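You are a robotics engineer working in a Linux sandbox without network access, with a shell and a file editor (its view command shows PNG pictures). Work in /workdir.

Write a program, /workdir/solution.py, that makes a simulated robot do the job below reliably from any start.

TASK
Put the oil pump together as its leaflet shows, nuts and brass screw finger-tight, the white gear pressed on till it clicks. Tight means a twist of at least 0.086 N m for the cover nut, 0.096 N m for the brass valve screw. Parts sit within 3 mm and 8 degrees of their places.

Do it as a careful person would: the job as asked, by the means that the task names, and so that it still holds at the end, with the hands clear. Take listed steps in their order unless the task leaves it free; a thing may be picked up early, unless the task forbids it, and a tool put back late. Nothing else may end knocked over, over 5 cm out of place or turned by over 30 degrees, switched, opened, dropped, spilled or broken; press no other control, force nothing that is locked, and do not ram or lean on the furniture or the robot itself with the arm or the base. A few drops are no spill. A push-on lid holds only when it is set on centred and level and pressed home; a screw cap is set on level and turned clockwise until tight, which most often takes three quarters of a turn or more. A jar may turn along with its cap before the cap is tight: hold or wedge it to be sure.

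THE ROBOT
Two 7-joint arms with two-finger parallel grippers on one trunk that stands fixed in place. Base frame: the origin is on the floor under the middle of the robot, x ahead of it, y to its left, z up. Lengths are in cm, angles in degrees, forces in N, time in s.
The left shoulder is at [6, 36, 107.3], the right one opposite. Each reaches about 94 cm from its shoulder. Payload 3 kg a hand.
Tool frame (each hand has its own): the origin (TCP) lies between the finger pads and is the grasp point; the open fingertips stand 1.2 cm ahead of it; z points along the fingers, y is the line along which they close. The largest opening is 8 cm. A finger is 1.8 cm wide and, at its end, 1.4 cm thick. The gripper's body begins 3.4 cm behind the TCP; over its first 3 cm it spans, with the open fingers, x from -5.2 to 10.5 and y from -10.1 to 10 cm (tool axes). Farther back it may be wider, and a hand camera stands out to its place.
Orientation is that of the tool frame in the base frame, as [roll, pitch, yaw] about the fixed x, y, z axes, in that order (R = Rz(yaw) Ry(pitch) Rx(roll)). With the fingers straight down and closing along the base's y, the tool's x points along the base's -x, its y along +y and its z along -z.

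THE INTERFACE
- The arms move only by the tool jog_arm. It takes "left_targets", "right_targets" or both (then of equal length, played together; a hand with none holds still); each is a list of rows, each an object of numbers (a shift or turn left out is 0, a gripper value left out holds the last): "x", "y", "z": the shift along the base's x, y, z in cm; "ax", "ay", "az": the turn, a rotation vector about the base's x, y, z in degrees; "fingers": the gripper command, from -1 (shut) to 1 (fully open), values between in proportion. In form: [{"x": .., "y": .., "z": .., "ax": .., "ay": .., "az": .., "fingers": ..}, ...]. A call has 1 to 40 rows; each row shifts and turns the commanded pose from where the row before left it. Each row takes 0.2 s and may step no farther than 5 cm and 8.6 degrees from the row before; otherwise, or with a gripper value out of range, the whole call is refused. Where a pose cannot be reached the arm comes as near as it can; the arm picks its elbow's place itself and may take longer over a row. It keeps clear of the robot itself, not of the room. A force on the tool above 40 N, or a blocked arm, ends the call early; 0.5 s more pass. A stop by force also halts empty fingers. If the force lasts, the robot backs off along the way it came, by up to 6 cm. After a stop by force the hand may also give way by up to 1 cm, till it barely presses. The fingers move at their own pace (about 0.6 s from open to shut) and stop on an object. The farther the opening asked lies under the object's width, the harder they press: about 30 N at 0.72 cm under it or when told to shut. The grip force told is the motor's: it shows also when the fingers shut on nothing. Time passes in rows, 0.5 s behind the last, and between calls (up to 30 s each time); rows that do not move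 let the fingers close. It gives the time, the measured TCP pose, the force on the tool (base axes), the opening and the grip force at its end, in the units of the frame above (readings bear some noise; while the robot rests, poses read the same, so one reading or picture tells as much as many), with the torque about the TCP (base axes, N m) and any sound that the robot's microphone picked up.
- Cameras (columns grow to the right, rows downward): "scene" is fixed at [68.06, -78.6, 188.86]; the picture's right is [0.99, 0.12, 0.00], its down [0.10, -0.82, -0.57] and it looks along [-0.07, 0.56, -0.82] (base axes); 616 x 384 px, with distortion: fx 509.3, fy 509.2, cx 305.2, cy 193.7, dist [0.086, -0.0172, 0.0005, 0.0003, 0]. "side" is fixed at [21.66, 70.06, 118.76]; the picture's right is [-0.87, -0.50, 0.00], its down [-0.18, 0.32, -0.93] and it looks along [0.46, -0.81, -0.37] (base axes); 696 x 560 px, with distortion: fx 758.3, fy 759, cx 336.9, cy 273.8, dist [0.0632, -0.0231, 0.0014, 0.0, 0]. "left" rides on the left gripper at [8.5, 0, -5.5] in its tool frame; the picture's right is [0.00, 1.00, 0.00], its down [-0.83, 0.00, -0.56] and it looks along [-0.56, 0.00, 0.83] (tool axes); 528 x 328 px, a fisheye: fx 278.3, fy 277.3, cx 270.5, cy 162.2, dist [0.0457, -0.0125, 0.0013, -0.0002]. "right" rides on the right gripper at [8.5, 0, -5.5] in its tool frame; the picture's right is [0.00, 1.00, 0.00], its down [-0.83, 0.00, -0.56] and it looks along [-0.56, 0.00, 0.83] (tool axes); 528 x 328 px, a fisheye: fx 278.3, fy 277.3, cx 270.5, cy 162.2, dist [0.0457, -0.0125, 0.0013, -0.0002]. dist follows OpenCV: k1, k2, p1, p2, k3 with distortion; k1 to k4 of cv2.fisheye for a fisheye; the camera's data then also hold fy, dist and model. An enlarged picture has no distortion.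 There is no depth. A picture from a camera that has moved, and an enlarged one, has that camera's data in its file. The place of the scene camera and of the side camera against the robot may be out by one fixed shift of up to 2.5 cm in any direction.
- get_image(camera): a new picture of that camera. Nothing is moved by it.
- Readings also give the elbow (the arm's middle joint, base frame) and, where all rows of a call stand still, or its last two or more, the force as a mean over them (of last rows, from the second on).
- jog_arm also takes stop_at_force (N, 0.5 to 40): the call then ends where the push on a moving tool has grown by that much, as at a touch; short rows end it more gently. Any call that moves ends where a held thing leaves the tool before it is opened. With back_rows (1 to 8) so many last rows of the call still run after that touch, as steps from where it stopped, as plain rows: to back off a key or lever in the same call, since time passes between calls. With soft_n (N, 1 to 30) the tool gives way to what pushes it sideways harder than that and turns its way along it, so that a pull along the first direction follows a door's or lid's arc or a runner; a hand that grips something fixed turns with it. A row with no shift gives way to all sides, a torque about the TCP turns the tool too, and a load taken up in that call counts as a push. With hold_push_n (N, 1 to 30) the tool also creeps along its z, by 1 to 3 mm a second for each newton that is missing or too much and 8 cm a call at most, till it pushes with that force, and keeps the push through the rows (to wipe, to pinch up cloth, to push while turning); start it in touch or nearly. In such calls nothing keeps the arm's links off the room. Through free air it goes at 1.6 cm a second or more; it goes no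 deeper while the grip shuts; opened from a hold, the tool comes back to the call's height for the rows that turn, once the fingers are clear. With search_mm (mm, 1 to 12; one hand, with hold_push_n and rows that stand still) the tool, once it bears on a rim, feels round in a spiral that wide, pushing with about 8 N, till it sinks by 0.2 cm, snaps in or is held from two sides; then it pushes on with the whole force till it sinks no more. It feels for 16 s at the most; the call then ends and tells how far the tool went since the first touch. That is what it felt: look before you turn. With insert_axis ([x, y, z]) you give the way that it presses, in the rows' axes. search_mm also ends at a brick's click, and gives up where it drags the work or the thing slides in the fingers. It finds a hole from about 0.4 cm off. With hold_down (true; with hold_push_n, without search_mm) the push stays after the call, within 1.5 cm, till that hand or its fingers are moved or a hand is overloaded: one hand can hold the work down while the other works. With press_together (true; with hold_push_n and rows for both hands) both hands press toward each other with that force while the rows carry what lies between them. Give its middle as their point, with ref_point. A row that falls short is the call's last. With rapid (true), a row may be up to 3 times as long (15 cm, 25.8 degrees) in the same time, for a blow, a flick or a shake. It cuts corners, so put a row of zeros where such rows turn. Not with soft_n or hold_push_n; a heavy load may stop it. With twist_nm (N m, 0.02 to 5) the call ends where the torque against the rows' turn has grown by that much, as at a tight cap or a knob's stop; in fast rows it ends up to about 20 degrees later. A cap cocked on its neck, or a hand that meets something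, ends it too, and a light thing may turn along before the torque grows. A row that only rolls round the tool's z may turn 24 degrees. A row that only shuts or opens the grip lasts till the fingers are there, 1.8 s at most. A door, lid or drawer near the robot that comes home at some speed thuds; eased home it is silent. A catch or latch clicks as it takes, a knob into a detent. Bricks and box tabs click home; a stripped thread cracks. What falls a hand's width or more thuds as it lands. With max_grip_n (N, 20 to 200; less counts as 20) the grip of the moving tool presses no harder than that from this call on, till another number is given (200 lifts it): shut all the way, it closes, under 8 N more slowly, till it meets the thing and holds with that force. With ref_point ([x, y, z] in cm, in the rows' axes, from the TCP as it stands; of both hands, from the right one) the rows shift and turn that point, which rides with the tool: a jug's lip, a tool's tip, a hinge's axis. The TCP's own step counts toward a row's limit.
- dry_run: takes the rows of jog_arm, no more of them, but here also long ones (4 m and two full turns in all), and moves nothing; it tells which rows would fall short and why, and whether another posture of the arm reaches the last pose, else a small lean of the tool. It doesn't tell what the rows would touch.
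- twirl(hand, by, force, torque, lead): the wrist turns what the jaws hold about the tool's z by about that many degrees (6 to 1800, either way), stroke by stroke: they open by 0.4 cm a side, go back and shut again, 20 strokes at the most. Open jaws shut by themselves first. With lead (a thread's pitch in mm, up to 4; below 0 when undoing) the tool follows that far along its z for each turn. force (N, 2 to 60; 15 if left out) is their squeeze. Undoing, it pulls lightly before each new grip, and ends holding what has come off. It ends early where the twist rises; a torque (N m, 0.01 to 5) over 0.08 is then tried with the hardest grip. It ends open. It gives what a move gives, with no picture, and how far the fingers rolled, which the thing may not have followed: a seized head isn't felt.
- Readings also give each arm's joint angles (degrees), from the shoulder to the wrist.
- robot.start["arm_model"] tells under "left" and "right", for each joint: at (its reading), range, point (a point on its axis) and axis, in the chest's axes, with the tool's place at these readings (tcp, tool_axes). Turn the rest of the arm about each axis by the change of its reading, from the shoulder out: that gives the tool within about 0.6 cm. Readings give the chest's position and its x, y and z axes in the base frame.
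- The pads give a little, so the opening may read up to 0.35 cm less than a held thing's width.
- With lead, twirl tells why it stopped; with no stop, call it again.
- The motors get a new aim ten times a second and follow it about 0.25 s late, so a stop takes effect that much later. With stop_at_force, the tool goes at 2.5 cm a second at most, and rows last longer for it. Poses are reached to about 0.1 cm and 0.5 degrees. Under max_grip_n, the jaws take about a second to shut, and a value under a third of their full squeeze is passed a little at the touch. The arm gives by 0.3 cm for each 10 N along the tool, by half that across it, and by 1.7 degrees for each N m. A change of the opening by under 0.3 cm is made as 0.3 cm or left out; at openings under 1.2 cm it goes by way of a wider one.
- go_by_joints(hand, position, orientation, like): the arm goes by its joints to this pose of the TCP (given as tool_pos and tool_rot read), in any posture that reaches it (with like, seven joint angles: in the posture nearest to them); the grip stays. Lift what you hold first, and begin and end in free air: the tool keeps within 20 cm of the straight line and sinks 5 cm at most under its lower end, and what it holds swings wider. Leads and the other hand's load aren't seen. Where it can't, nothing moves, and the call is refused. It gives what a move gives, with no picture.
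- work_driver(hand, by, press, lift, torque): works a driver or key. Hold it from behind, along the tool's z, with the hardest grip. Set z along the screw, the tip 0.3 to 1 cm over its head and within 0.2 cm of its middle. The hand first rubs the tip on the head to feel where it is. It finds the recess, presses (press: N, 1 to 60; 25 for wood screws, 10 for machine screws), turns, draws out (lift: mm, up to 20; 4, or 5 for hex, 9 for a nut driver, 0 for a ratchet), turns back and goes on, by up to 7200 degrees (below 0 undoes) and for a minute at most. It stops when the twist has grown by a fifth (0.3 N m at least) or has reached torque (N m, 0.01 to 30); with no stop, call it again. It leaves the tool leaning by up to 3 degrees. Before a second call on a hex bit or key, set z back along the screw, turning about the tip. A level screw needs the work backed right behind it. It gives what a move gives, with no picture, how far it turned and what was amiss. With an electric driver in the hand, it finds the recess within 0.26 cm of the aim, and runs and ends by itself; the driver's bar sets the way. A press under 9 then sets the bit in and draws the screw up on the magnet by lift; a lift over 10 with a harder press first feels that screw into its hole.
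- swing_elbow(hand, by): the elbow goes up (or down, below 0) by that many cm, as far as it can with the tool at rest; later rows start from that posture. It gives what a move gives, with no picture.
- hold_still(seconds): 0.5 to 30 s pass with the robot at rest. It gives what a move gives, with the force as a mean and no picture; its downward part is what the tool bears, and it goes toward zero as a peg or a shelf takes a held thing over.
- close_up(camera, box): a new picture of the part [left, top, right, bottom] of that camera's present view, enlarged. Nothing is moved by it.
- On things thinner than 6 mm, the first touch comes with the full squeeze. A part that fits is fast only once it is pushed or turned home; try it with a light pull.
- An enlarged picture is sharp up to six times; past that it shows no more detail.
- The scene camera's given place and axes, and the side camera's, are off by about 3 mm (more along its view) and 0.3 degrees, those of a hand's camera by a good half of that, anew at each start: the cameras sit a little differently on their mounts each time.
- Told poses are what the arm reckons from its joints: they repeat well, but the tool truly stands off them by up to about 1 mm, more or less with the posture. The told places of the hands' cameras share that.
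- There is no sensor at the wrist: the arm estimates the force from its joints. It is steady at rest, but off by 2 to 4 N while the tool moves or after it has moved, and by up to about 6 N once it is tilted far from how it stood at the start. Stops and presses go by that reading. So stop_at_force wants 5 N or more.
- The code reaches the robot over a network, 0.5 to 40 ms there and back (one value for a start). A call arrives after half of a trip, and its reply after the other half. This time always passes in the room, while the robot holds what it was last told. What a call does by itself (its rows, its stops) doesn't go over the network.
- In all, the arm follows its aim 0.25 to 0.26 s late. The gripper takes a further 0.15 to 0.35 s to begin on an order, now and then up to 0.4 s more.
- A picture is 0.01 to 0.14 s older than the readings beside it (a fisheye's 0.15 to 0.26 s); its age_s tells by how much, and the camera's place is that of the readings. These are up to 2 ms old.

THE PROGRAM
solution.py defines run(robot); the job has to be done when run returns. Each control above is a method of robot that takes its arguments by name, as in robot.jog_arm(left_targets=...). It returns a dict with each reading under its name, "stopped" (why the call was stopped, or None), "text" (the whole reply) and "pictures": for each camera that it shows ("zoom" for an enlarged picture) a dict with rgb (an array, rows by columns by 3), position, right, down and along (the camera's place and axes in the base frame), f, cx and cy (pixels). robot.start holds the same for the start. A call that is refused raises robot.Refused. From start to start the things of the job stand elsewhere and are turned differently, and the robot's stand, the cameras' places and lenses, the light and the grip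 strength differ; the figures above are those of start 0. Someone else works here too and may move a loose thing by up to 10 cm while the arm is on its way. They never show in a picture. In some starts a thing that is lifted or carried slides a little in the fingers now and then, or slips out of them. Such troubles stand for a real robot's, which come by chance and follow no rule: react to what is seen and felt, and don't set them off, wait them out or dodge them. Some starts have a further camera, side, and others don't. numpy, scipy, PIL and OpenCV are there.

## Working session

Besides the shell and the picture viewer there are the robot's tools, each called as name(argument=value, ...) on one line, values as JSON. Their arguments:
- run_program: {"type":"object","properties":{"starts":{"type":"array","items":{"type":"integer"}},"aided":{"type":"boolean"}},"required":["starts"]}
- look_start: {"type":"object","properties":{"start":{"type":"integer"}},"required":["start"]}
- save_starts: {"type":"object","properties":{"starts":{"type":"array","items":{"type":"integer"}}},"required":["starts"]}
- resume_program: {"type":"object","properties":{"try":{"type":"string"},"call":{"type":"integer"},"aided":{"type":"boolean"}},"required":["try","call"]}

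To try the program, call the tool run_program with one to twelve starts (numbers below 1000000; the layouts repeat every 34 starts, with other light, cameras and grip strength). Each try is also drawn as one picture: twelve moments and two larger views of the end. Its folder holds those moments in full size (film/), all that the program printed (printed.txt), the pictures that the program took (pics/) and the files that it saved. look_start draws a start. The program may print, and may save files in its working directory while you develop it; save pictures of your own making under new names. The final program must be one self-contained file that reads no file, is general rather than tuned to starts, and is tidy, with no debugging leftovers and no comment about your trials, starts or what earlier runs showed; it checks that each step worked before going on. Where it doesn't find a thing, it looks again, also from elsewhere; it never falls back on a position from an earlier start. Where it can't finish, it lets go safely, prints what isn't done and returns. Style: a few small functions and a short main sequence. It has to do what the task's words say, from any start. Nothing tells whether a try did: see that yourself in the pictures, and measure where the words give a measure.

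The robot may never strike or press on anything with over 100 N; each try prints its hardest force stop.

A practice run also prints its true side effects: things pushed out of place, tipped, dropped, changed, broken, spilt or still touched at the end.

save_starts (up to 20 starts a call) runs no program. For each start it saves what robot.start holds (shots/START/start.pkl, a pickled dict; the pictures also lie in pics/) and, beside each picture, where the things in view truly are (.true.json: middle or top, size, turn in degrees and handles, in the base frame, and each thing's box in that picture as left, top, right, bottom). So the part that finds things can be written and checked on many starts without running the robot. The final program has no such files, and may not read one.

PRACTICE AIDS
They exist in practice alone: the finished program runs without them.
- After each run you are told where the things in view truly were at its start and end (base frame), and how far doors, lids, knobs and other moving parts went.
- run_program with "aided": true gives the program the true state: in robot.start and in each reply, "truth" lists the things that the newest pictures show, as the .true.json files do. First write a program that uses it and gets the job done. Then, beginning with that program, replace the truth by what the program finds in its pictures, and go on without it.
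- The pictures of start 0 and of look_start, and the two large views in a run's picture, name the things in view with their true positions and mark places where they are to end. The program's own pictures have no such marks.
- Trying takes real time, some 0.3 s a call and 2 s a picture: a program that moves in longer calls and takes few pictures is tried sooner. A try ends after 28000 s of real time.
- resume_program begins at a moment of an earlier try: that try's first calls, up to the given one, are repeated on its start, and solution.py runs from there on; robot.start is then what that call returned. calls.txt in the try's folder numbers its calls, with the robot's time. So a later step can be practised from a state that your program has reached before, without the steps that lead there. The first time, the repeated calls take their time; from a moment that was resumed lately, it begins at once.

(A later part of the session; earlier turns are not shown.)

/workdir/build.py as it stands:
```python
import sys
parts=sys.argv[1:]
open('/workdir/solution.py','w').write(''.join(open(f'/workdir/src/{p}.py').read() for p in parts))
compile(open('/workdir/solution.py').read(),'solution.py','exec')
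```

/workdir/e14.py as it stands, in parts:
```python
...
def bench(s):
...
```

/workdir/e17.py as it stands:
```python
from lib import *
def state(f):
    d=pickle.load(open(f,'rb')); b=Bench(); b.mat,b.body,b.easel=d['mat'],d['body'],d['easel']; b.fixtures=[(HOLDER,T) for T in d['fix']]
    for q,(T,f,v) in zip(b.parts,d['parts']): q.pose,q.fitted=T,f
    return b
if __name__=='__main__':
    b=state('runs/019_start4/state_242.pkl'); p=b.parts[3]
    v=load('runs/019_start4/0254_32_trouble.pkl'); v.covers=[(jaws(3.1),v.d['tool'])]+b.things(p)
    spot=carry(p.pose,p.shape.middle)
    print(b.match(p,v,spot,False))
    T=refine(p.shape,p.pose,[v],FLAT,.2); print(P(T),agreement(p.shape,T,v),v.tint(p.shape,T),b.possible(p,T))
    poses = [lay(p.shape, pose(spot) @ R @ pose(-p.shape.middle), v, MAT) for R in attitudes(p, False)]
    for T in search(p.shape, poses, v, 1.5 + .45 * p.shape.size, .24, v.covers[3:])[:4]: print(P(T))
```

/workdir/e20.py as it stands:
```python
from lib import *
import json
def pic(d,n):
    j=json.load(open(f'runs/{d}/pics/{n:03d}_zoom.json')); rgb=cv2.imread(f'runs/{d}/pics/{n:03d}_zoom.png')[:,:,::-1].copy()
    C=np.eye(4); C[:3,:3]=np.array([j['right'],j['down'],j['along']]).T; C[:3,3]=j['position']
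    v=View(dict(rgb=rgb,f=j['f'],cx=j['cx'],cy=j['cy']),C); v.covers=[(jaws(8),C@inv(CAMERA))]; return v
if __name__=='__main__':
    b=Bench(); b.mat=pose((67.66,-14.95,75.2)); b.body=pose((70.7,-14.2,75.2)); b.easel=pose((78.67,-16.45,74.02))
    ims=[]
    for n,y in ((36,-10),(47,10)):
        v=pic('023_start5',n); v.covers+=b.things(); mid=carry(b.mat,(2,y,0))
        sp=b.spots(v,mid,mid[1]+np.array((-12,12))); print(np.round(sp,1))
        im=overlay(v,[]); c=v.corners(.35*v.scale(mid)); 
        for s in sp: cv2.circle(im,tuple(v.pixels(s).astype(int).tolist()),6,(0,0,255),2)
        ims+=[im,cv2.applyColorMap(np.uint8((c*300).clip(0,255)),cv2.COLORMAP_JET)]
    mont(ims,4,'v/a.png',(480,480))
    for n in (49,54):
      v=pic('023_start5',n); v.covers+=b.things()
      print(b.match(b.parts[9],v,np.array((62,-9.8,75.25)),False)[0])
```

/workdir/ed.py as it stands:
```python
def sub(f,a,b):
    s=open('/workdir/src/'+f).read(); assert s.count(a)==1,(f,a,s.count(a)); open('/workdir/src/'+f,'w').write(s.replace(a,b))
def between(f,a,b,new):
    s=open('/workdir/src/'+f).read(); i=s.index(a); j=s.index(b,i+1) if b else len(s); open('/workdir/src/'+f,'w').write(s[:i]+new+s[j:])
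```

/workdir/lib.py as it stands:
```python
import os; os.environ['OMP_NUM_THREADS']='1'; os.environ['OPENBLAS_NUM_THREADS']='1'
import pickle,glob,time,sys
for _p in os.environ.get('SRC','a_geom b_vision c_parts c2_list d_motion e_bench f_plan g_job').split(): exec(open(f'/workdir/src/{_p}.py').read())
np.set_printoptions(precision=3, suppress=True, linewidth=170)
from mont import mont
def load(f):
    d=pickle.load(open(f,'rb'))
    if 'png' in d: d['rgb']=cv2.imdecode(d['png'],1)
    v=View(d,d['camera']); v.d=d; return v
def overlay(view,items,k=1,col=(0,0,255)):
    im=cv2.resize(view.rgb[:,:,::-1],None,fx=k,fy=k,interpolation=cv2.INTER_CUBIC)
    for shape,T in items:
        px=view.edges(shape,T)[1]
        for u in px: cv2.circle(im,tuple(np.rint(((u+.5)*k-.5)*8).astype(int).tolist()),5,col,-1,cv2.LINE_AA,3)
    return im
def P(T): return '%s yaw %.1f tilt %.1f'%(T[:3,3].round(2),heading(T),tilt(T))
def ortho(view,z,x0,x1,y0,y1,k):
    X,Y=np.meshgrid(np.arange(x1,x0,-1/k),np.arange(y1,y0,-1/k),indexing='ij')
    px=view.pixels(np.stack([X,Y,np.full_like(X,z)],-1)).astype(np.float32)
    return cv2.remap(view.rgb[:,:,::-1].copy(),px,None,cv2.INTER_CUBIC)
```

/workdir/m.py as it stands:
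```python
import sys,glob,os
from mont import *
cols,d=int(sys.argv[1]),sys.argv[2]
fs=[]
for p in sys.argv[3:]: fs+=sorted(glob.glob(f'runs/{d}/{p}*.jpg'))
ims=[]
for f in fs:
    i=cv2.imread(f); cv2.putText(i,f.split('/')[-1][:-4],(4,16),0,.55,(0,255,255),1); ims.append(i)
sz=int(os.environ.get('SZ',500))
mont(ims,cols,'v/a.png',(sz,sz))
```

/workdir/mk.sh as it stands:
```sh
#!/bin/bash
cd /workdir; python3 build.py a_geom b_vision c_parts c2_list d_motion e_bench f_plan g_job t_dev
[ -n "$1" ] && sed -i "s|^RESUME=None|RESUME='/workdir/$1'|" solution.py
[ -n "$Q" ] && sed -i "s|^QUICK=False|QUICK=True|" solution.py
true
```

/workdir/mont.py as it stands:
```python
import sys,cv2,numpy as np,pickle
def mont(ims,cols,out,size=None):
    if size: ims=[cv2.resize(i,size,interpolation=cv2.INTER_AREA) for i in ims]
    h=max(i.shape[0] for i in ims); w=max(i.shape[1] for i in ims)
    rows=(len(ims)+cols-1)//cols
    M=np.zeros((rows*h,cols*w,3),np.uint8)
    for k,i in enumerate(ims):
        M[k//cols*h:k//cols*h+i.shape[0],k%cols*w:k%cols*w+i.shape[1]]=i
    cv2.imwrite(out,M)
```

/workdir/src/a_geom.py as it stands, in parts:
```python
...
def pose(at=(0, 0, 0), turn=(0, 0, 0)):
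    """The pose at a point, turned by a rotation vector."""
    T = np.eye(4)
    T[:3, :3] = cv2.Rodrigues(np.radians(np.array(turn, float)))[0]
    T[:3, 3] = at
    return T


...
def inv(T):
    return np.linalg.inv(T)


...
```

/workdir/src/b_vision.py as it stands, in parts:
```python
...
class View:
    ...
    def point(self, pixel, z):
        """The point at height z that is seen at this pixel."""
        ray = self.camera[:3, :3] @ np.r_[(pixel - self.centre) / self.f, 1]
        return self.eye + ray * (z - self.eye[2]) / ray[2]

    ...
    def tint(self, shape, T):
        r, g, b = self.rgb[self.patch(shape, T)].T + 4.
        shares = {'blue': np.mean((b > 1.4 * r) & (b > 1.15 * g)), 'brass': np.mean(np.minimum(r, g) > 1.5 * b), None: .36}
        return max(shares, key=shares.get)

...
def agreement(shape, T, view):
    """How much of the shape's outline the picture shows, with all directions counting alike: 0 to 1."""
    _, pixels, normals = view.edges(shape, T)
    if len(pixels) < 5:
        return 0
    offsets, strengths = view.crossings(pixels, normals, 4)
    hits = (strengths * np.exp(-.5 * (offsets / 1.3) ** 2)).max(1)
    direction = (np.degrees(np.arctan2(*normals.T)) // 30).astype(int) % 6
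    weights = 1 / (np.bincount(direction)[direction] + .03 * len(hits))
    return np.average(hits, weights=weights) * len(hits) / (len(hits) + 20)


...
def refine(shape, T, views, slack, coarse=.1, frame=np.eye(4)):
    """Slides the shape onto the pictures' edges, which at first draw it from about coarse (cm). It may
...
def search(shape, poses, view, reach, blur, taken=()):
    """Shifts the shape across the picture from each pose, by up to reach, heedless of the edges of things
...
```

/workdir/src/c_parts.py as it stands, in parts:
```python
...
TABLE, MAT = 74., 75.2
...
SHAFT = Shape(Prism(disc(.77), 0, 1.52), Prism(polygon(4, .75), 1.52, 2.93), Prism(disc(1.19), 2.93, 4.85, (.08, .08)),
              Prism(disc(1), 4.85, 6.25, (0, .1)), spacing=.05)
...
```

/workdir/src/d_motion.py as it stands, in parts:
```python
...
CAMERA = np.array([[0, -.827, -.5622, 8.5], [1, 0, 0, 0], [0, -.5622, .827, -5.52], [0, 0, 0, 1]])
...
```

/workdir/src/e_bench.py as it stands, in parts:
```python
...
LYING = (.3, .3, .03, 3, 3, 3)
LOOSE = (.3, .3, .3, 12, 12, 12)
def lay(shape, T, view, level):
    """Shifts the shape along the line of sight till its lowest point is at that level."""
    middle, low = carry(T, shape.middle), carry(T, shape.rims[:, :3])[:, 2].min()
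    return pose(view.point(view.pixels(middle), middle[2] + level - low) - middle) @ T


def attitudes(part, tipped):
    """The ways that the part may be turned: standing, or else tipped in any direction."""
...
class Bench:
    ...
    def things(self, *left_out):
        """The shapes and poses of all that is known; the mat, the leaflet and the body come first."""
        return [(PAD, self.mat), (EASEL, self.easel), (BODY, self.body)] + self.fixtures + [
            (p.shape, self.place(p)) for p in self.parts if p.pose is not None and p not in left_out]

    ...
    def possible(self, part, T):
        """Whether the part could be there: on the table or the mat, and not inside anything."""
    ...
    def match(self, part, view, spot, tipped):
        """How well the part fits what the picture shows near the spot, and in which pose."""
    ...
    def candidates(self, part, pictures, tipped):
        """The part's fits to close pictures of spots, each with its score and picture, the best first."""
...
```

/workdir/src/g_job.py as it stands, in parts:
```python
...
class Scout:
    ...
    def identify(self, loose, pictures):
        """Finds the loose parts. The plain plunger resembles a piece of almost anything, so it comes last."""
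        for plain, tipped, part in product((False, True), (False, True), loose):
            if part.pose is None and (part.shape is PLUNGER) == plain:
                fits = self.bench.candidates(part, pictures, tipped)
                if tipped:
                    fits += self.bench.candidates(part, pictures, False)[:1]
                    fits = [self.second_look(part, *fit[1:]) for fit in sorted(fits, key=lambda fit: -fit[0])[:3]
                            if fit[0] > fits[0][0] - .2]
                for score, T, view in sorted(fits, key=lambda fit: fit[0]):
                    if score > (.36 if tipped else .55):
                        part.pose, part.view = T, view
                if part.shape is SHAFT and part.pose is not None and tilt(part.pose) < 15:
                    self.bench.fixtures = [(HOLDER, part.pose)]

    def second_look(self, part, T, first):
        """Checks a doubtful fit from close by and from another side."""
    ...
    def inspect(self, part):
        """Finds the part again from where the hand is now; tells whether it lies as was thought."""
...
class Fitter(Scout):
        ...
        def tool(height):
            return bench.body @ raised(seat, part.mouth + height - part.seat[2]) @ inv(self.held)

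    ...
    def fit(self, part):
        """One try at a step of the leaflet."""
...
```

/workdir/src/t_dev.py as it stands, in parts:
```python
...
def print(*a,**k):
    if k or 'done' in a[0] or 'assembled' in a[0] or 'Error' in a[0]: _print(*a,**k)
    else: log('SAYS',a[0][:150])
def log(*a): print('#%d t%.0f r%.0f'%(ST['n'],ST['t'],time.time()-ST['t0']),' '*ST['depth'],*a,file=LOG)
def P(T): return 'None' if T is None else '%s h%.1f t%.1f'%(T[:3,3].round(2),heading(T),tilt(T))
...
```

View /workdir/v/a.png

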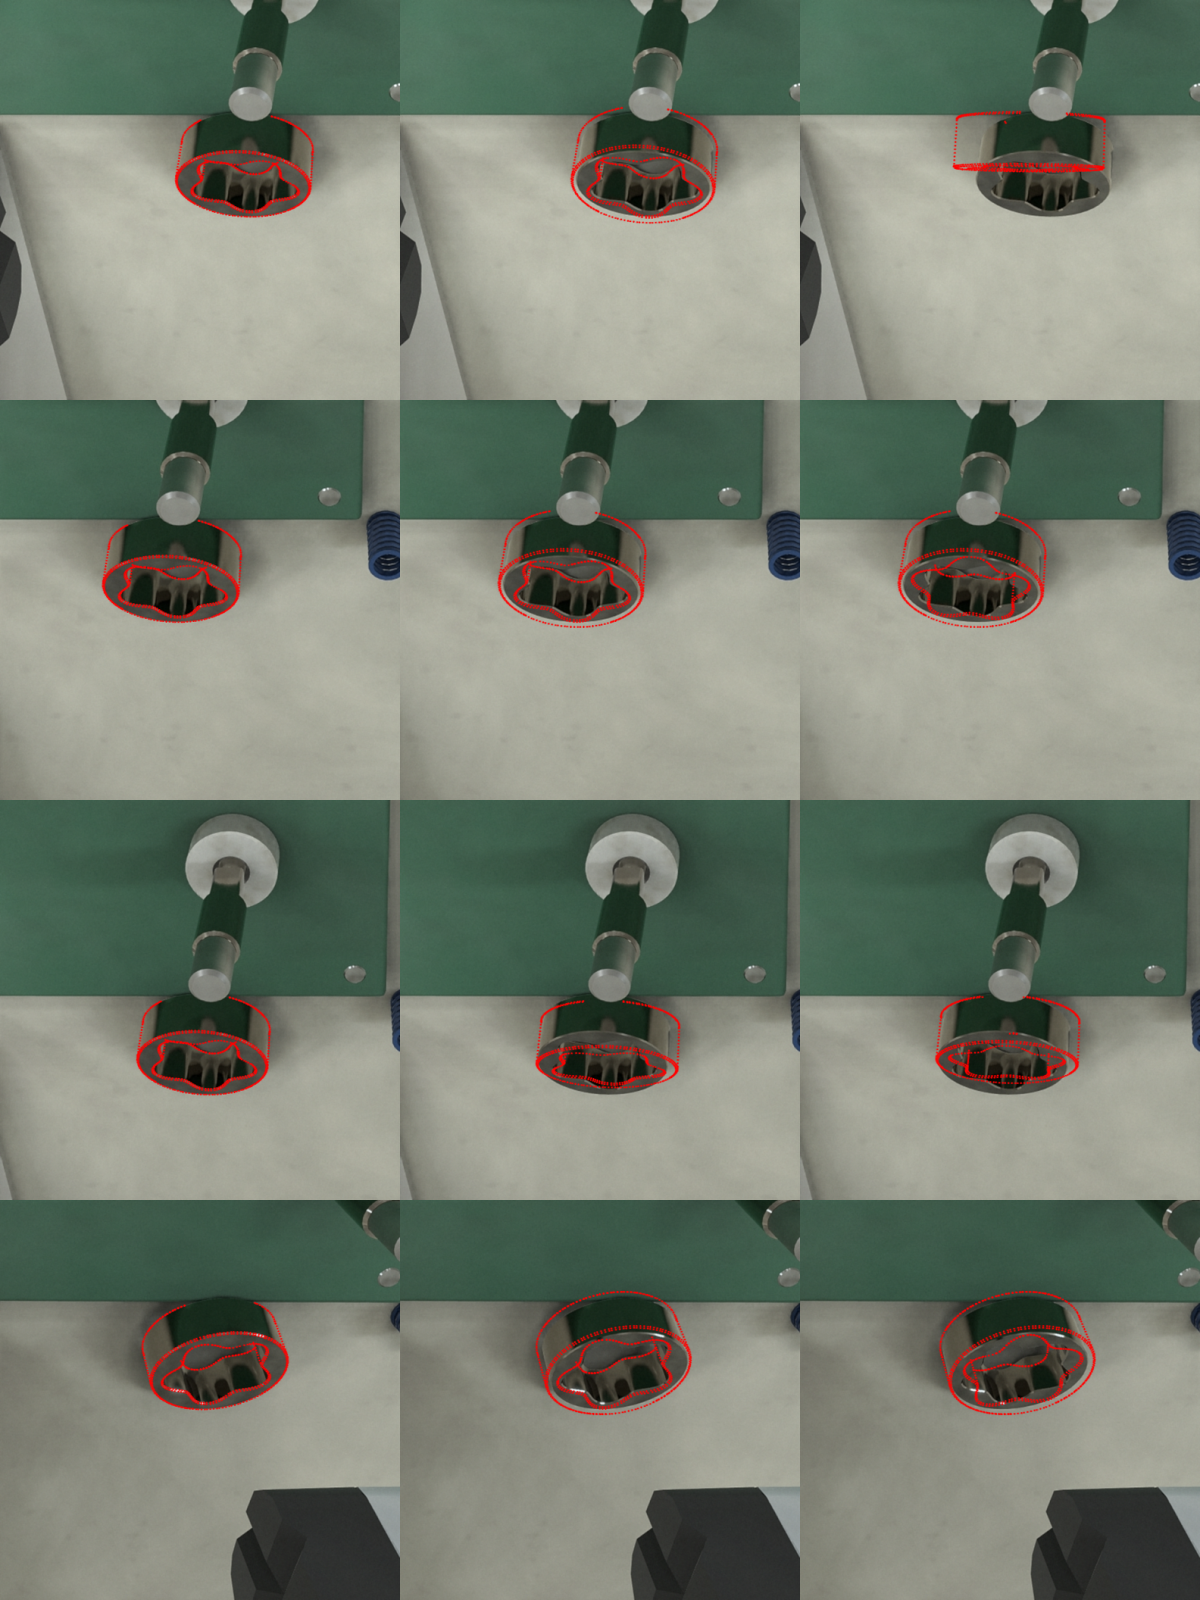

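```bash
cd /workdir && cat > e25.py <<'E'
from e20 import *
from e17 import state
f='runs/024_start14/state_130.pkl'
b=state(f); part=b.parts[0]; shape=part.shape; M=pickle.load(open(f,'rb'))['mounts']
true=load(glob.glob('runs/024_start14/0211*inspect.pkl')[0]).d['poses'][0]
for n in (69,70,122):
    v=pic('024_start14',n); tool=v.camera@inv(CAMERA); v.camera=tool@M[0]; v.covers+=b.things(part)
    spot=v.point(np.array(v.rgb.shape[1::-1])/2,MAT+.05)
    blur=.06+.02*shape.size
    poses = [lay(shape, pose(spot) @ R @ pose(-shape.middle), v, MAT) for R in attitudes(part, True)]
    g=search(shape, poses, v, 1.5 + .45 * shape.size, blur, v.covers[3:])
    for T, level in product(g[:2], (TABLE, MAT)):
        for slack in (LOOSE, LOOSE, LYING):
            T = refine(shape, lay(shape, T, v, level), [v], slack, 1.5 * blur if slack != LYING else .05)
        print(n,level,P(T),agreement(shape,T,v),v.tint(shape,T),b.possible(part,T))
    print(b.match(part,v,spot,True)[0])
E
python3 e25.py; SZ=400 python3 m.py 4 024_start14 0081 0083 0128_1[0-9]_second
```

```text
69 74.0 [79.2  20.14 74.63] yaw 1.7 tilt 18.6 0.6204320126574241 None True
69 75.2 [78.03 20.28 75.85] yaw 2.8 tilt 20.2 0.3680075212279004 None False
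69 74.0 [79.2  20.14 74.63] yaw 1.7 tilt 18.6 0.6208390376630318 None True
69 75.2 [78.02 20.29 75.85] yaw 1.8 tilt 20.0 0.3725244314013285 None False
0.6183560220864672
70 74.0 [79.21 20.15 74.63] yaw 2.1 tilt 18.5 0.61982462858702 None True
70 75.2 [78.03 20.31 75.85] yaw 2.8 tilt 20.2 0.37859870791841616 None False
70 74.0 [79.22 20.15 74.63] yaw 74.5 tilt 18.5 0.6133990350300408 None True
70 75.2 [78.04 20.3  75.86] yaw 74.3 tilt 20.2 0.3862232502341383 None False
0.6166399152112239
122 74.0 [79.22 20.17 74.63] yaw 2.0 tilt 18.2 0.6078169948695195 None True
122 75.2 [78.31 19.51 75.86] yaw 3.4 tilt 20.2 0.36718368837226756 None False
122 74.0 [79.22 20.17 74.63] yaw 1.9 tilt 18.3 0.6068598946683429 None True
122 75.2 [78.31 19.51 75.86] yaw 3.4 tilt 20.2 0.37034415690441425 None False
0.6166951995971749
```

View /workdir/v/a.png

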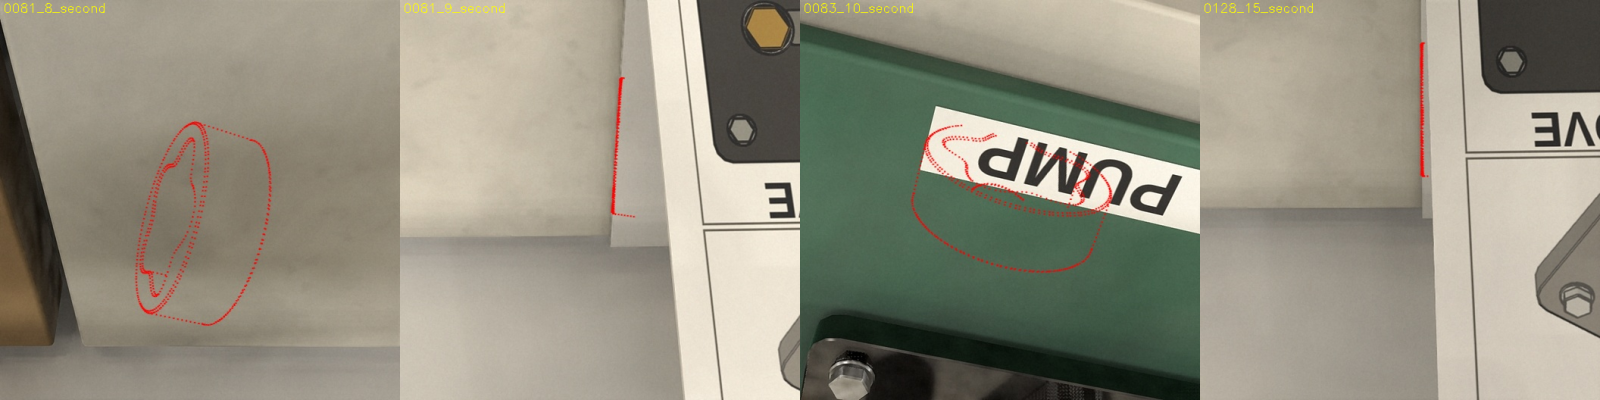

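```bash
cd /workdir && python3 - <<'E'
from ed import *
sub('b_vision.py',"""    return np.average(hits, weights=weights) * len(hits) / (len(hits) + 20)
""","""    return hits @ weights / max(weights.sum(), 2.2) * len(hits) / (len(hits) + 20)
""")
between('g_job.py',"                fits = self.bench.candidates(part, pictures, tipped)\n","                if part.shape is SHAFT and part.pose","""                fits, least = self.bench.candidates(part, pictures, tipped), .36 if tipped else .55
                if tipped:
                    fits = sorted(fits + self.bench.candidates(part, pictures, False)[:1], key=lambda fit: -fit[0])
                for score, T, view in fits[:5]:
                    if tipped and least < .55:
                        score, T, view = self.second_look(part, T, view)
                    if score > least:
                        least, part.pose, part.view = score, T, view
""")
E
sed -n '/def identify/,/def second_look/p' src/g_job.py; Q=1 ./mk.sh
```

```text
    def identify(self, loose, pictures):
        """Finds the loose parts. The plain plunger resembles a piece of almost anything, so it comes last."""
        for plain, tipped, part in product((False, True), (False, True), loose):
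            if part.pose is None and (part.shape is PLUNGER) == plain:
                fits, least = self.bench.candidates(part, pictures, tipped), .36 if tipped else .55
                if tipped:
                    fits = sorted(fits + self.bench.candidates(part, pictures, False)[:1], key=lambda fit: -fit[0])
                for score, T, view in fits[:5]:
                    if tipped and least < .55:
                        score, T, view = self.second_look(part, T, view)
                    if score > least:
                        least, part.pose, part.view = score, T, view
                if part.shape is SHAFT and part.pose is not None and tilt(part.pose) < 15:
                    self.bench.fixtures = [(HOLDER, part.pose)]

    def second_look(self, part, T, first):
```

```bash
cd /workdir && python3 - <<'E'
from ed import *
sub('g_job.py',"""                    if tipped and least < .55:
""","""                    if tipped:
""")
sub('g_job.py',"""                        least, part.pose, part.view = score, T, view
""","""                        least, part.pose, part.view = score, T, view
                    if least > .55:
                        break
""")
E
Q=1 ./mk.sh; cat > lg.sh <<'E'
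#!/bin/bash
grep -v "watch held\|  found \|  inspect \|grasped w\|mount\|measure [0-9]\|free \|adjust \|locate T\|overview\|stopped in row\|RECOVER None\|SAYS" /workdir/runs/$1/log.txt | sed -E 's/np.int64//g; s/ +/ /g; s/ r[0-9]+ / /' | cut -c1-${W:-170}
E
chmod +x lg.sh
```

```text
(no output)
```

run_program(starts=[0,7,18,32])

```text
start 0: the program ran to its end; ended at 710 s after 451 calls; force stops 0; side effects: none; picture: runs/025_start0/film.png
truly, at the start (base frame, cm): outer rotor middle [62.7, -18.0, 75.9], turned -109.0 degrees; inner rotor middle [74.9, 28.8, 74.7], turned -81.0 degrees; pump shaft middle [77.0, 21.5, 78.3], turned -90.0 degrees; pump cover middle [74.5, -23.8, 76.0], turned 123.0 degrees; relief plunger middle [76.7, 6.2, 76.1], turned -119.0 degrees; blue relief spring middle [77.8, 14.0, 76.1], turned 37.0 degrees; cover nut middle [66.6, -9.0, 75.7], turned 40.0 degrees; cover nut middle [83.7, -35.7, 74.8], turned 64.0 degrees; white drive gear middle [63.2, -32.1, 75.9], turned -116.0 degrees; brass valve screw middle [65.6, 12.1, 76.1], turned -55.0 degrees; oil pump body middle [75.7, -5.0, 78.2], turned -90.0 degrees; oil pump leaflet middle [93.1, -5.0, 87.3], turned -90.0 degrees
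truly, at the end (base frame, cm): outer rotor middle [75.7, -3.9, 78.5], turned -90.0 degrees; inner rotor middle [75.8, -4.2, 78.5], turned 0.0 degrees; pump shaft middle [75.7, -4.2, 79.5], turned -92.0 degrees; pump cover middle [75.8, -4.2, 80.0], turned 90.0 degrees; relief plunger middle [75.7, -9.2, 77.5], turned -119.0 degrees; blue relief spring middle [75.7, -9.2, 79.3], turned -36.0 degrees; cover nut middle [72.1, -4.2, 81.3], turned -160.0 degrees; cover nut middle [79.3, -4.2, 81.3], turned -30.0 degrees; white drive gear middle [75.7, -4.2, 81.9], turned -113.0 degrees; brass valve screw middle [75.7, -9.2, 81.8], turned 170.0 degrees; bucket tappet middle [48.7, -62.5, 75.1], turned -90.0 degrees; bucket tappet middle [54.5, -62.5, 75.1], turned -90.0 degrees; red exhaust camshaft middle [61.8, -66.5, 77.4], turned -90.0 degrees; blue inlet camshaft middle [70.2, -66.5, 77.4], turned -90.0 degrees; camshaft rest middle [66.0, -67.3, 75.5], turned -90.0 degrees
The oil pump is assembled.

start 7: the program ran to its end; ended at 780 s after 470 calls; force stops 0; side effects: none; picture: runs/025_start7/film.png
truly, at the start (base frame, cm): outer rotor middle [75.5, 8.1, 75.9], turned -71.0 degrees; inner rotor middle [88.7, 17.0, 75.1], turned -49.0 degrees; pump shaft middle [82.0, 11.5, 78.3], turned -90.0 degrees; pump cover middle [72.3, -30.7, 76.0], turned -2.0 degrees; relief plunger middle [81.8, 21.5, 74.9], turned 156.0 degrees; blue relief spring middle [80.3, 1.4, 76.1], turned 7.0 degrees; cover nut middle [71.4, -50.5, 74.5], turned 163.0 degrees; cover nut middle [84.2, -25.3, 75.7], turned -112.0 degrees; white drive gear middle [78.9, -40.5, 75.9], turned -102.0 degrees; brass valve screw middle [74.8, -2.7, 76.1],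 turned 107.0 degrees
truly, at the end (base frame, cm): outer rotor middle [80.7, -13.9, 78.5], turned -19.0 degrees; inner rotor middle [80.7, -14.2, 78.5], turned -91.0 degrees; pump shaft middle [80.7, -14.1, 79.5], turned -92.0 degrees; pump cover middle [80.8, -14.2, 80.0], turned -91.0 degrees; relief plunger middle [80.7, -19.1, 77.5], turned -174.0 degrees; blue relief spring middle [80.6, -19.2, 79.3], turned 45.0 degrees; cover nut middle [84.3, -14.2, 81.3], turned 25.0 degrees; cover nut middle [77.1, -14.1, 81.3], turned 79.0 degrees; white drive gear middle [80.7, -14.1, 81.9], turned -96.0 degrees; brass valve screw middle [80.6, -19.2, 81.8], turned -10.0 degrees; bucket tappet middle [53.7, -72.5, 75.1], turned -90.0 degrees; bucket tappet middle [59.5, -72.5, 75.1], turned -90.0 degrees
The oil pump is assembled.

start 18: the program ran to its end; ended at 895 s after 596 calls; force stops 0; side effects: none; picture: runs/025_start18/film.png
truly, at the start (base frame, cm): outer rotor middle [80.5, 20.1, 74.7], turned -94.0 degrees; inner rotor middle [89.1, 13.3, 74.7], turned -14.0 degrees; pump shaft middle [82.0, 11.5, 78.3], turned -90.0 degrees; pump cover middle [70.9, -49.0, 75.5], turned 55.0 degrees; relief plunger middle [75.7, 20.1, 74.9], turned -93.0 degrees; blue relief spring middle [75.7, 2.5, 76.1], turned 45.0 degrees; cover nut middle [79.2, -29.1, 75.7], turned 80.0 degrees; cover nut middle [65.9, -7.2, 74.5], turned -60.0 degrees; white drive gear middle [84.3, -43.2, 75.9], turned -37.0 degrees; brass valve screw middle [72.5, 9.3, 76.1], turned 133.0 degrees
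truly, at the end (base frame, cm): outer rotor middle [80.7, -14.0, 78.5], turned -18.0 degrees; inner rotor middle [80.7, -14.2, 78.5], turned 0.0 degrees; pump shaft middle [82.0, 11.5, 78.3], turned -90.0 degrees; pump cover middle [70.9, -49.0, 75.5], turned 55.0 degrees; relief plunger middle [75.7, 20.1, 74.9], turned -93.0 degrees; blue relief spring middle [75.7, 2.5, 76.1], turned 45.0 degrees; cover nut middle [79.2, -29.1, 75.7], turned 80.0 degrees; cover nut middle [65.9, -7.2, 74.5], turned -60.0 degrees; white drive gear middle [84.3, -43.2, 75.9], turned -37.0 degrees; brass valve screw middle [72.5, 9.3, 76.1], turned 133.0 degrees; bucket tappet middle [53.7, -72.5, 75.1], turned -90.0 degrees; bucket tappet middle [59.5, -72.5, 75.1], turned -90.0 degrees
Not done: shaft, cover, cover nut, cover nut, drive gear, relief plunger, relief spring, valve screw

start 32: the program ran to its end; ended at 653 s after 374 calls; force stops 0; side effects: none; picture: runs/025_start32/film.png
truly, at the start (base frame, cm): outer rotor middle [82.4, -8.0, 75.9], turned -121.0 degrees; inner rotor middle [66.5, 5.8, 75.3], turned 99.0 degrees; pump shaft middle [82.0, 31.5, 78.3], turned -90.0 degrees; pump cover middle [68.9, -22.4, 76.0], turned 158.0 degrees; relief plunger middle [65.8, 27.6, 74.9], turned -36.0 degrees; blue relief spring middle [75.8, 30.9, 76.1], turned -41.0 degrees; cover nut middle [76.3, -9.8, 75.7], turned -47.0 degrees; cover nut middle [71.3, -2.7, 75.7], turned -164.0 degrees; white drive gear middle [79.9, -22.2, 75.9], turned 72.0 degrees; brass valve screw middle [70.9, 37.6, 74.9], turned 132.0 degrees; oil pump body middle [80.7, 5.0, 78.2], turned -90.0 degrees
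truly, at the end (base frame, cm): outer rotor middle [80.6, 6.2, 78.5], turned -90.0 degrees; inner rotor middle [80.6, 6.0, 78.5], turned 0.0 degrees; pump shaft middle [80.6, 5.9, 79.5], turned -90.0 degrees; pump cover middle [80.6, 6.0, 80.0], turned 90.0 degrees; relief plunger middle [80.6, 0.9, 77.5], turned -96.0 degrees; blue relief spring middle [80.6, 0.9, 79.3], turned -101.0 degrees; cover nut middle [84.2, 5.9, 81.3], turned 75.0 degrees; cover nut middle [77.0, 5.9, 81.3], turned -40.0 degrees; white drive gear middle [80.6, 6.0, 81.9], turned 90.0 degrees; brass valve screw middle [80.6, 0.9, 81.8], turned 72.0 degrees; bucket tappet middle [53.7, -52.5, 75.1], turned -90.0 degrees; bucket tappet middle [59.5, -52.5, 75.1], turned -90.0 degrees; red exhaust camshaft middle [66.8, -56.5, 77.4], turned -90.0 degrees; camshaft rest middle [71.0, -57.3, 75.5], turned -90.0 degrees; blue inlet camshaft middle [75.2, -56.5, 77.4], turned -90.0 degrees
The oil pump is assembled.
```

```bash
cd /workdir; ./lg.sh 025_start18; for s in 0 7 32; do echo; echo == $s; ./lg.sh 025_start$s | grep "TROUBLE\|STAGE\|second\|set down\|RECOVER\|margin 3\|short [1-9]\|END"; done
```

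```text
#12 t8 ==== step 0 outer rotor tries 0
#18 t20 survey
#77 t89 second cover [ 70.87 -48.89 74.59] h-34.8 t11.0 > [ 70.85 -48.86 74.79] h-34.8 t11.6 0.64
#77 t89 plan 4.5 left STAGE t0 w4.2 [80.41 20.15 75.85] y-38 l5 > [73.43 -2.17 77.05] y-0 l5 margin 7
#89 t125 lower 1.50 short 0.57 foot [-7.1 12.03 0.51] h90.0 t0.2 [-1.1, 0.5, 1.6]
#90 t127 set down [73.53 -2.17 75.2 ] h90.0 t0.0
#90 t127 plan 4.3 right direct w4.2 [73.56 -2.23 77.05] y-0 l5 > [ 80.67 -14.07 79.67] y36 l5 margin 7
#107 t162 lower 0.70 short -0.04 foot [0.04 0.22 3.53] h125.8 t0.5 [-1.3, 0.6, -0.8]
#109 t164 ==== step 1 inner rotor tries 0
#109 t164 plan 19.5 left STAGE t5 w2.8 [88.84 13.27 76.14] y0 l30 > [77.71 7.01 77.48] y0 l25 margin 7
#114 t180 TROUBLE in inspect the inner rotor is not where it was
#116 t186 ==== step 1 inner rotor tries 1
#123 t206 survey
#179 t275 second cover [ 70.85 -48.84 74.63] h-34.8 t12.0 > [ 70.86 -48.82 74.71] h-34.9 t12.3 0.68
#179 t275 plan 17.8 left STAGE t0 w2.8 [88.61 13.32 75.96] y1 l25 > [77.02 6.85 77.17] y-0 l25 margin 7
#183 t292 TROUBLE in inspect the inner rotor is not where it was
#185 t298 ==== step 1 inner rotor tries 2
#192 t318 survey
#240 t386 second cover [ 70.88 -48.83 74.63] h145.1 t11.7 > [ 70.86 -48.83 74.72] h145.3 t12.0 0.51
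#242 t390 second cover [ 86.76 -34.6 75.83] h87.9 t43.8 > [ 86.73 -34.6 75.85] h76.1 t43.9 0.11
#244 t393 second cover [ 71.09 -48.99 74.03] h145.2 t0.1 > [ 70.86 -48.82 74.74] h145.3 t12.1 0.62
#244 t393 plan 18.4 left STAGE t0 w2.8 [88.62 13.3 75.97] y0 l25 > [77.01 6.78 77.17] y-0 l25 margin 7
#256 t429 lower 1.50 short -0.01 foot [-3.25 20.98 -0.02] h75.0 t0.2 [-0.4, 0.5, 0.8]
#257 t431 set down [77.5 6.78 75.2 ] h75.0 t0.0
#257 t431 plan 10.3 right direct w2.3 [77.21 6.52 77.16] y30 l20 > [ 80.47 -14.55 79.77] y45 l20 margin 7
#261 t447 plan 9.2 right direct w2.3 [77.21 6.69 77.25] y0 l25 > [ 80.4 -13.93 79.79] y-45 l25 margin 7
#273 t464 TROUBLE in watch the pump body is not where it was
#273 t464 RECOVER inner rotor 2.18
#277 t474 lower 1.50 short 0.00 foot [-2.98 21.06 0.06] h45.1 t0.4 [1.7, -0.5, 1.2]
#278 t477 set down [77.74 6.71 75.27] h45.3 t0.2
#278 t477 ==== step 1 inner rotor tries 3
#284 t488 survey
#335 t558 second cover [ 70.87 -48.8 74.63] h-34.8 t11.9 > [ 70.86 -48.82 74.8 ] h-34.9 t11.9 0.62
#335 t558 plan 9.9 right direct w2.3 [77.11 6.77 77.15] y0 l25 > [ 80.41 -14.59 79.79] y45 l25 margin 7
#352 t589 lower 0.70 short 0.06 foot [0.04 0.04 3.62] h90.1 t0.3 [-1.0, 0.5, 1.2]
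#354 t591 ==== step 2 shaft tries 0
#354 t591 plan 12.9 right direct w1.0 [81.31 11.23 81.63] y23 l40 > [ 80.04 -14.49 82.85] y20 l40 margin 7
#357 t596 TROUBLE in inspect the shaft is not where it was
#359 t604 ==== step 2 shaft tries 1
#365 t616 survey
#423 t684 second cover [ 70.89 -48.87 74.62] h-34.7 t11.9 > [ 70.89 -48.79 74.79] h-35.0 t12.7 0.67
#423 t684 plan 13.1 right direct w1.0 [81.29 11.25 81.62] y22 l40 > [ 80.02 -14.51 82.82] y20 l40 margin 7
#426 t696 TROUBLE in inspect the shaft is not where it was
#428 t704 ==== step 2 shaft tries 2
#434 t715 survey
#480 t784 second cover [ 70.92 -48.81 74.62] h145.1 t11.8 > [ 70.83 -48.79 74.58] h145.1 t12.2 0.39
#482 t787 second cover [ 86.82 -34.53 75.82] h99.6 t43.5 > [ 86.93 -34.39 75.71] h108.5 t43.7 0.16
#484 t792 second cover [ 66.98 -16.87 76.59] h79.0 t75.8 > [ 67.09 -16.65 76.08] h95.4 t76.2 0.00
#486 t796 second cover [ 71.13 -48.99 74.01] h145.2 t0.1 > [ 70.81 -48.81 74.61] h145.1 t12.1 0.41
#486 t796 plan 13.9 right direct w1.0 [81.26 11.23 81.61] y23 l40 > [ 80.05 -14.48 82.81] y20 l40 margin 7
#488 t807 ! jog_arm [79.9, 2.32, 85.09] [-0.1, 0.2, -0.8] ['right hand out of reach, approached as far as the arm can: row 27 (row 27: joint 1, 2 at its end (1 is at the 
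#488 t807 TROUBLE in take the right hand falls short of its goal
#490 t810 ==== step 2 shaft tries 3
#496 t821 survey
#518 t836 ! jog_arm [76.33, -10.21, 93.95] [0.1, -2.8, 0.4] ['right hand out of reach, approached as far as the arm can: row 21 (row 21: joint 1 at its end (1 is at the s
#518 t836 TROUBLE in scan the right hand falls short of its goal
#520 t838 ! jog_arm [76.24, -10.39, 94.96] [-0.5, -0.6, -1.7] ['right hand out of reach, approached as far as the arm can: row 3 (row 3: joint 1 at its end (1 is at the s
#520 t838 ==== step 2 shaft tries 4
#526 t848 survey
#555 t861 ! jog_arm [74.4, -7.66, 93.92] [-1.4, -0.8, 0.6] ['right hand out of reach, approached as far as the arm can: row 19 (row 19: joint 1 at its end (1 is at the sh
#555 t861 TROUBLE in scan the right hand falls short of its goal
#557 t863 ! jog_arm [74.47, -7.78, 94.96] [-0.3, 0.7, 0.0] ['right hand out of reach, approached as far as the arm can: row 3 (row 3: joint 1 at its end (1 is at the shou
#557 t863 ==== step 2 shaft tries 5
#563 t873 survey
#593 t886 ! jog_arm [74.35, -7.69, 93.96] [-0.3, -0.7, -1.0] ['right hand out of reach, approached as far as the arm can: row 18 (row 18: joint 1 at its end (1 is at the 
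#593 t886 TROUBLE in scan the right hand falls short of its goal
#595 t889 ! jog_arm [74.38, -7.82, 94.97] [0.7, 0.9, -1.0] ['right hand out of reach, approached as far as the arm can: row 3 (row 3: joint 1 at its end (1 is at the shou
#596 t895 END

== 0
#77 t86 second cover nut [ 83.33 -35.38 74.87] h31.4 t102.0 > [ 83.28 -35.39 74.9 ] h33.5 t102.2 0.57
#219 t322 plan 51.2 right STAGE t90 w1.7 [ 83.62 -35.8 75.85] y151 l12 > [ 72.86 -24.04 77.11] y-0 l15 margin 7
#232 t351 set down [ 73.14 -24.04 76.05] h-132.1 t90.0
#232 t351 plan 22.6 right STAGE t20 w1.7 [ 72.24 -24.12 76.83] y0 l35 > [ 72.44 -24.41 76.68] y-90 l35 margin 7
#235 t356 plan 22.9 right STAGE t20 w1.7 [ 72.17 -24.26 76.79] y4 l27 > [ 72.65 -21.58 76.62] y-90 l45 margin 7
#248 t384 set down [ 72.65 -21.19 75.48] h67.0 t20.0
#292 t461 RECOVER drive gear 3.85
#451 t710 END

== 7
#76 t81 second inner rotor [89.3 17.46 75.12] h-93.7 t90.0 > [89.3 17.46 75.1 ] h-93.9 t90.1 0.51
#95 t123 plan 57.6 left STAGE t85 w2.8 [88.62 17.15 76.13] y-137 l23 > [71.61 1.03 77.56] y-135 l15 margin 7
#109 t159 set down [72.05 1.47 76.44] h-102.1 t85.0
#113 t175 plan 13.5 left STAGE t5 w2.3 [70.79 0.04 77.1 ] y-136 l50 > [70.88 0.69 77.31] y0 l35 margin 7
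#117 t194 plan 18.7 right STAGE t180 w2.8 [71.05 0.53 77.11] y44 l43 > [ 71.58 -41.02 76.61] y-90 l45 margin 7
#121 t214 plan 19.4 right STAGE t170 w2.8 [71.36 0.61 77.01] y44 l35 > [ 71.48 -40.75 76.61] y-90 l45 margin 7
#134 t241 set down [ 71.48 -40.09 76.77] h-45.2 t170.0
#278 t477 RECOVER drive gear 3.73
#361 t579 plan 3.5 left STAGE t0 w1.2 [81.73 21.5 76.21] y0 l5 > [71.46 0.97 77.4 ] y0 l5 margin 7
#373 t614 set down [71.56 0.97 75.2 ] h0.0 t0.0
#470 t780 END

== 32
#78 t97 second inner rotor [67.01 5.61 74.9 ] h-165.1 t45.5 > [67.05 5.72 74.85] h-164.3 t44.8 0.38
#80 t99 second inner rotor [68.08 5.59 76.65] h-110.7 t94.1 > [68.04 5.43 77.09] h-126.6 t94.1 0.16
#374 t653 END
```

```bash
cd /workdir && for s in 0 7; do grep -B6 -A8 "RECOVER drive" runs/025_start$s/log.txt | cut -c1-220; echo; done; SZ=480 python3 m.py 3 025_start18 0114_*trouble 0183_*trouble 0273_*trouble 0357_*trouble 0426_*trouble 0261_*inspect
```

```text
#283 t445 r553  ==== step 6 drive gear tries 0
#283 t445 r554    plan 2.0 right direct w5.0 [ 63.3  -32.11  76.62] y4 l0 > [75.73 -4.17 82.75] y-0 l0 margin 7
#286 t452 r557    inspect drive gear [ 63.27 -32.11  75.29] h3.9 t0.1 [-0.024  0.002  0.074] True 0.77
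#292 t461 r560        ! jog_arm [63.29, -32.16, 79.27] [-1.2, 1.0, -1.7] ['stopped in row 5 (right hand): the held thing left the tool']
#292 t461 r560     TROUBLE in grasp the right hand was stopped: stopped in row 5 (right hand): the held thing left the tool; the commanded pose is now the measured one
#292 t461 r560  SAYS drive gear: the right hand was stopped: stopped in row 5 (right hand): the held thing left the tool; the commanded pose is now the measured one
#292 t461 r560  RECOVER drive gear 3.85
#294 t464 r561  ==== step 6 drive gear tries 1
#296 t470 r564    locate True [72.61 -4.94 75.2 ] h0.1 t0.0 [75.68 -4.18 75.2 ] h-1.0 t0.1 [83.4  -5.09 74.01] h0.5 t0.0
#299 t475 r566    adjust [72.65 -4.94 75.2 ] h0.0 t0.0 [83.59 -5.15 74.01] h0.6 t0.1
#300 t475 r567   overview [75.79 -4.16 75.21] h-0.0 t0.3
#300 t475 r567   survey
#343 t501 r601   found drive gear [ 63.3  -32.1   75.22] h5.4 t0.1 0.76
#343 t501 r601   found relief plunger [76.58  6.25 75.2 ] h-0.1 t0.0 0.63
#343 t501 r601   found relief spring [77.76 13.99 75.19] h0.7 t0.1 0.77

#270 t463 r521  ==== step 6 drive gear tries 0
#270 t463 r522    plan 3.3 right direct w5.0 [ 78.97 -40.61  76.63] y3 l0 > [ 80.79 -14.2   82.7 ] y-1 l0 margin 7
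#273 t469 r525    inspect drive gear [ 78.98 -40.63  75.26] h3.3 t0.0 [ 0.009 -0.019  0.025] True 0.77
#278 t477 r528        ! jog_arm [78.95, -40.67, 79.15] [-0.6, -0.5, -0.1] ['stopped in row 5 (right hand): the held thing left the tool']
#278 t477 r528     TROUBLE in grasp the right hand was stopped: stopped in row 5 (right hand): the held thing left the tool; the commanded pose is now the measured one
#278 t477 r528  SAYS drive gear: the right hand was stopped: stopped in row 5 (right hand): the held thing left the tool; the commanded pose is now the measured one
#278 t477 r528  RECOVER drive gear 3.73
#280 t480 r529  ==== step 6 drive gear tries 1
#282 t487 r532    locate True [ 77.57 -15.08  75.19] h-0.1 t0.1 [ 80.12 -14.23  75.2 ] h0.9 t0.1 [ 88.29 -15.29  73.98] h0.4 t0.1
#285 t493 r534    adjust [ 77.55 -15.08  75.19] h-0.1 t0.1 [ 88.64 -15.26  73.98] h-0.1 t0.1
#286 t493 r535   overview [ 80.81 -14.26  75.2 ] h-0.7 t0.2
#286 t493 r535   survey
#333 t521 r571   found drive gear [ 78.91 -40.48  75.25] h2.9 t0.0 0.78
#333 t521 r571   found relief plunger [81.84 21.5  74.01] h0.1 t0.1 0.62
#333 t521 r571   found relief spring [80.35  1.28 75.19] h0.2 t0.1 0.79
```

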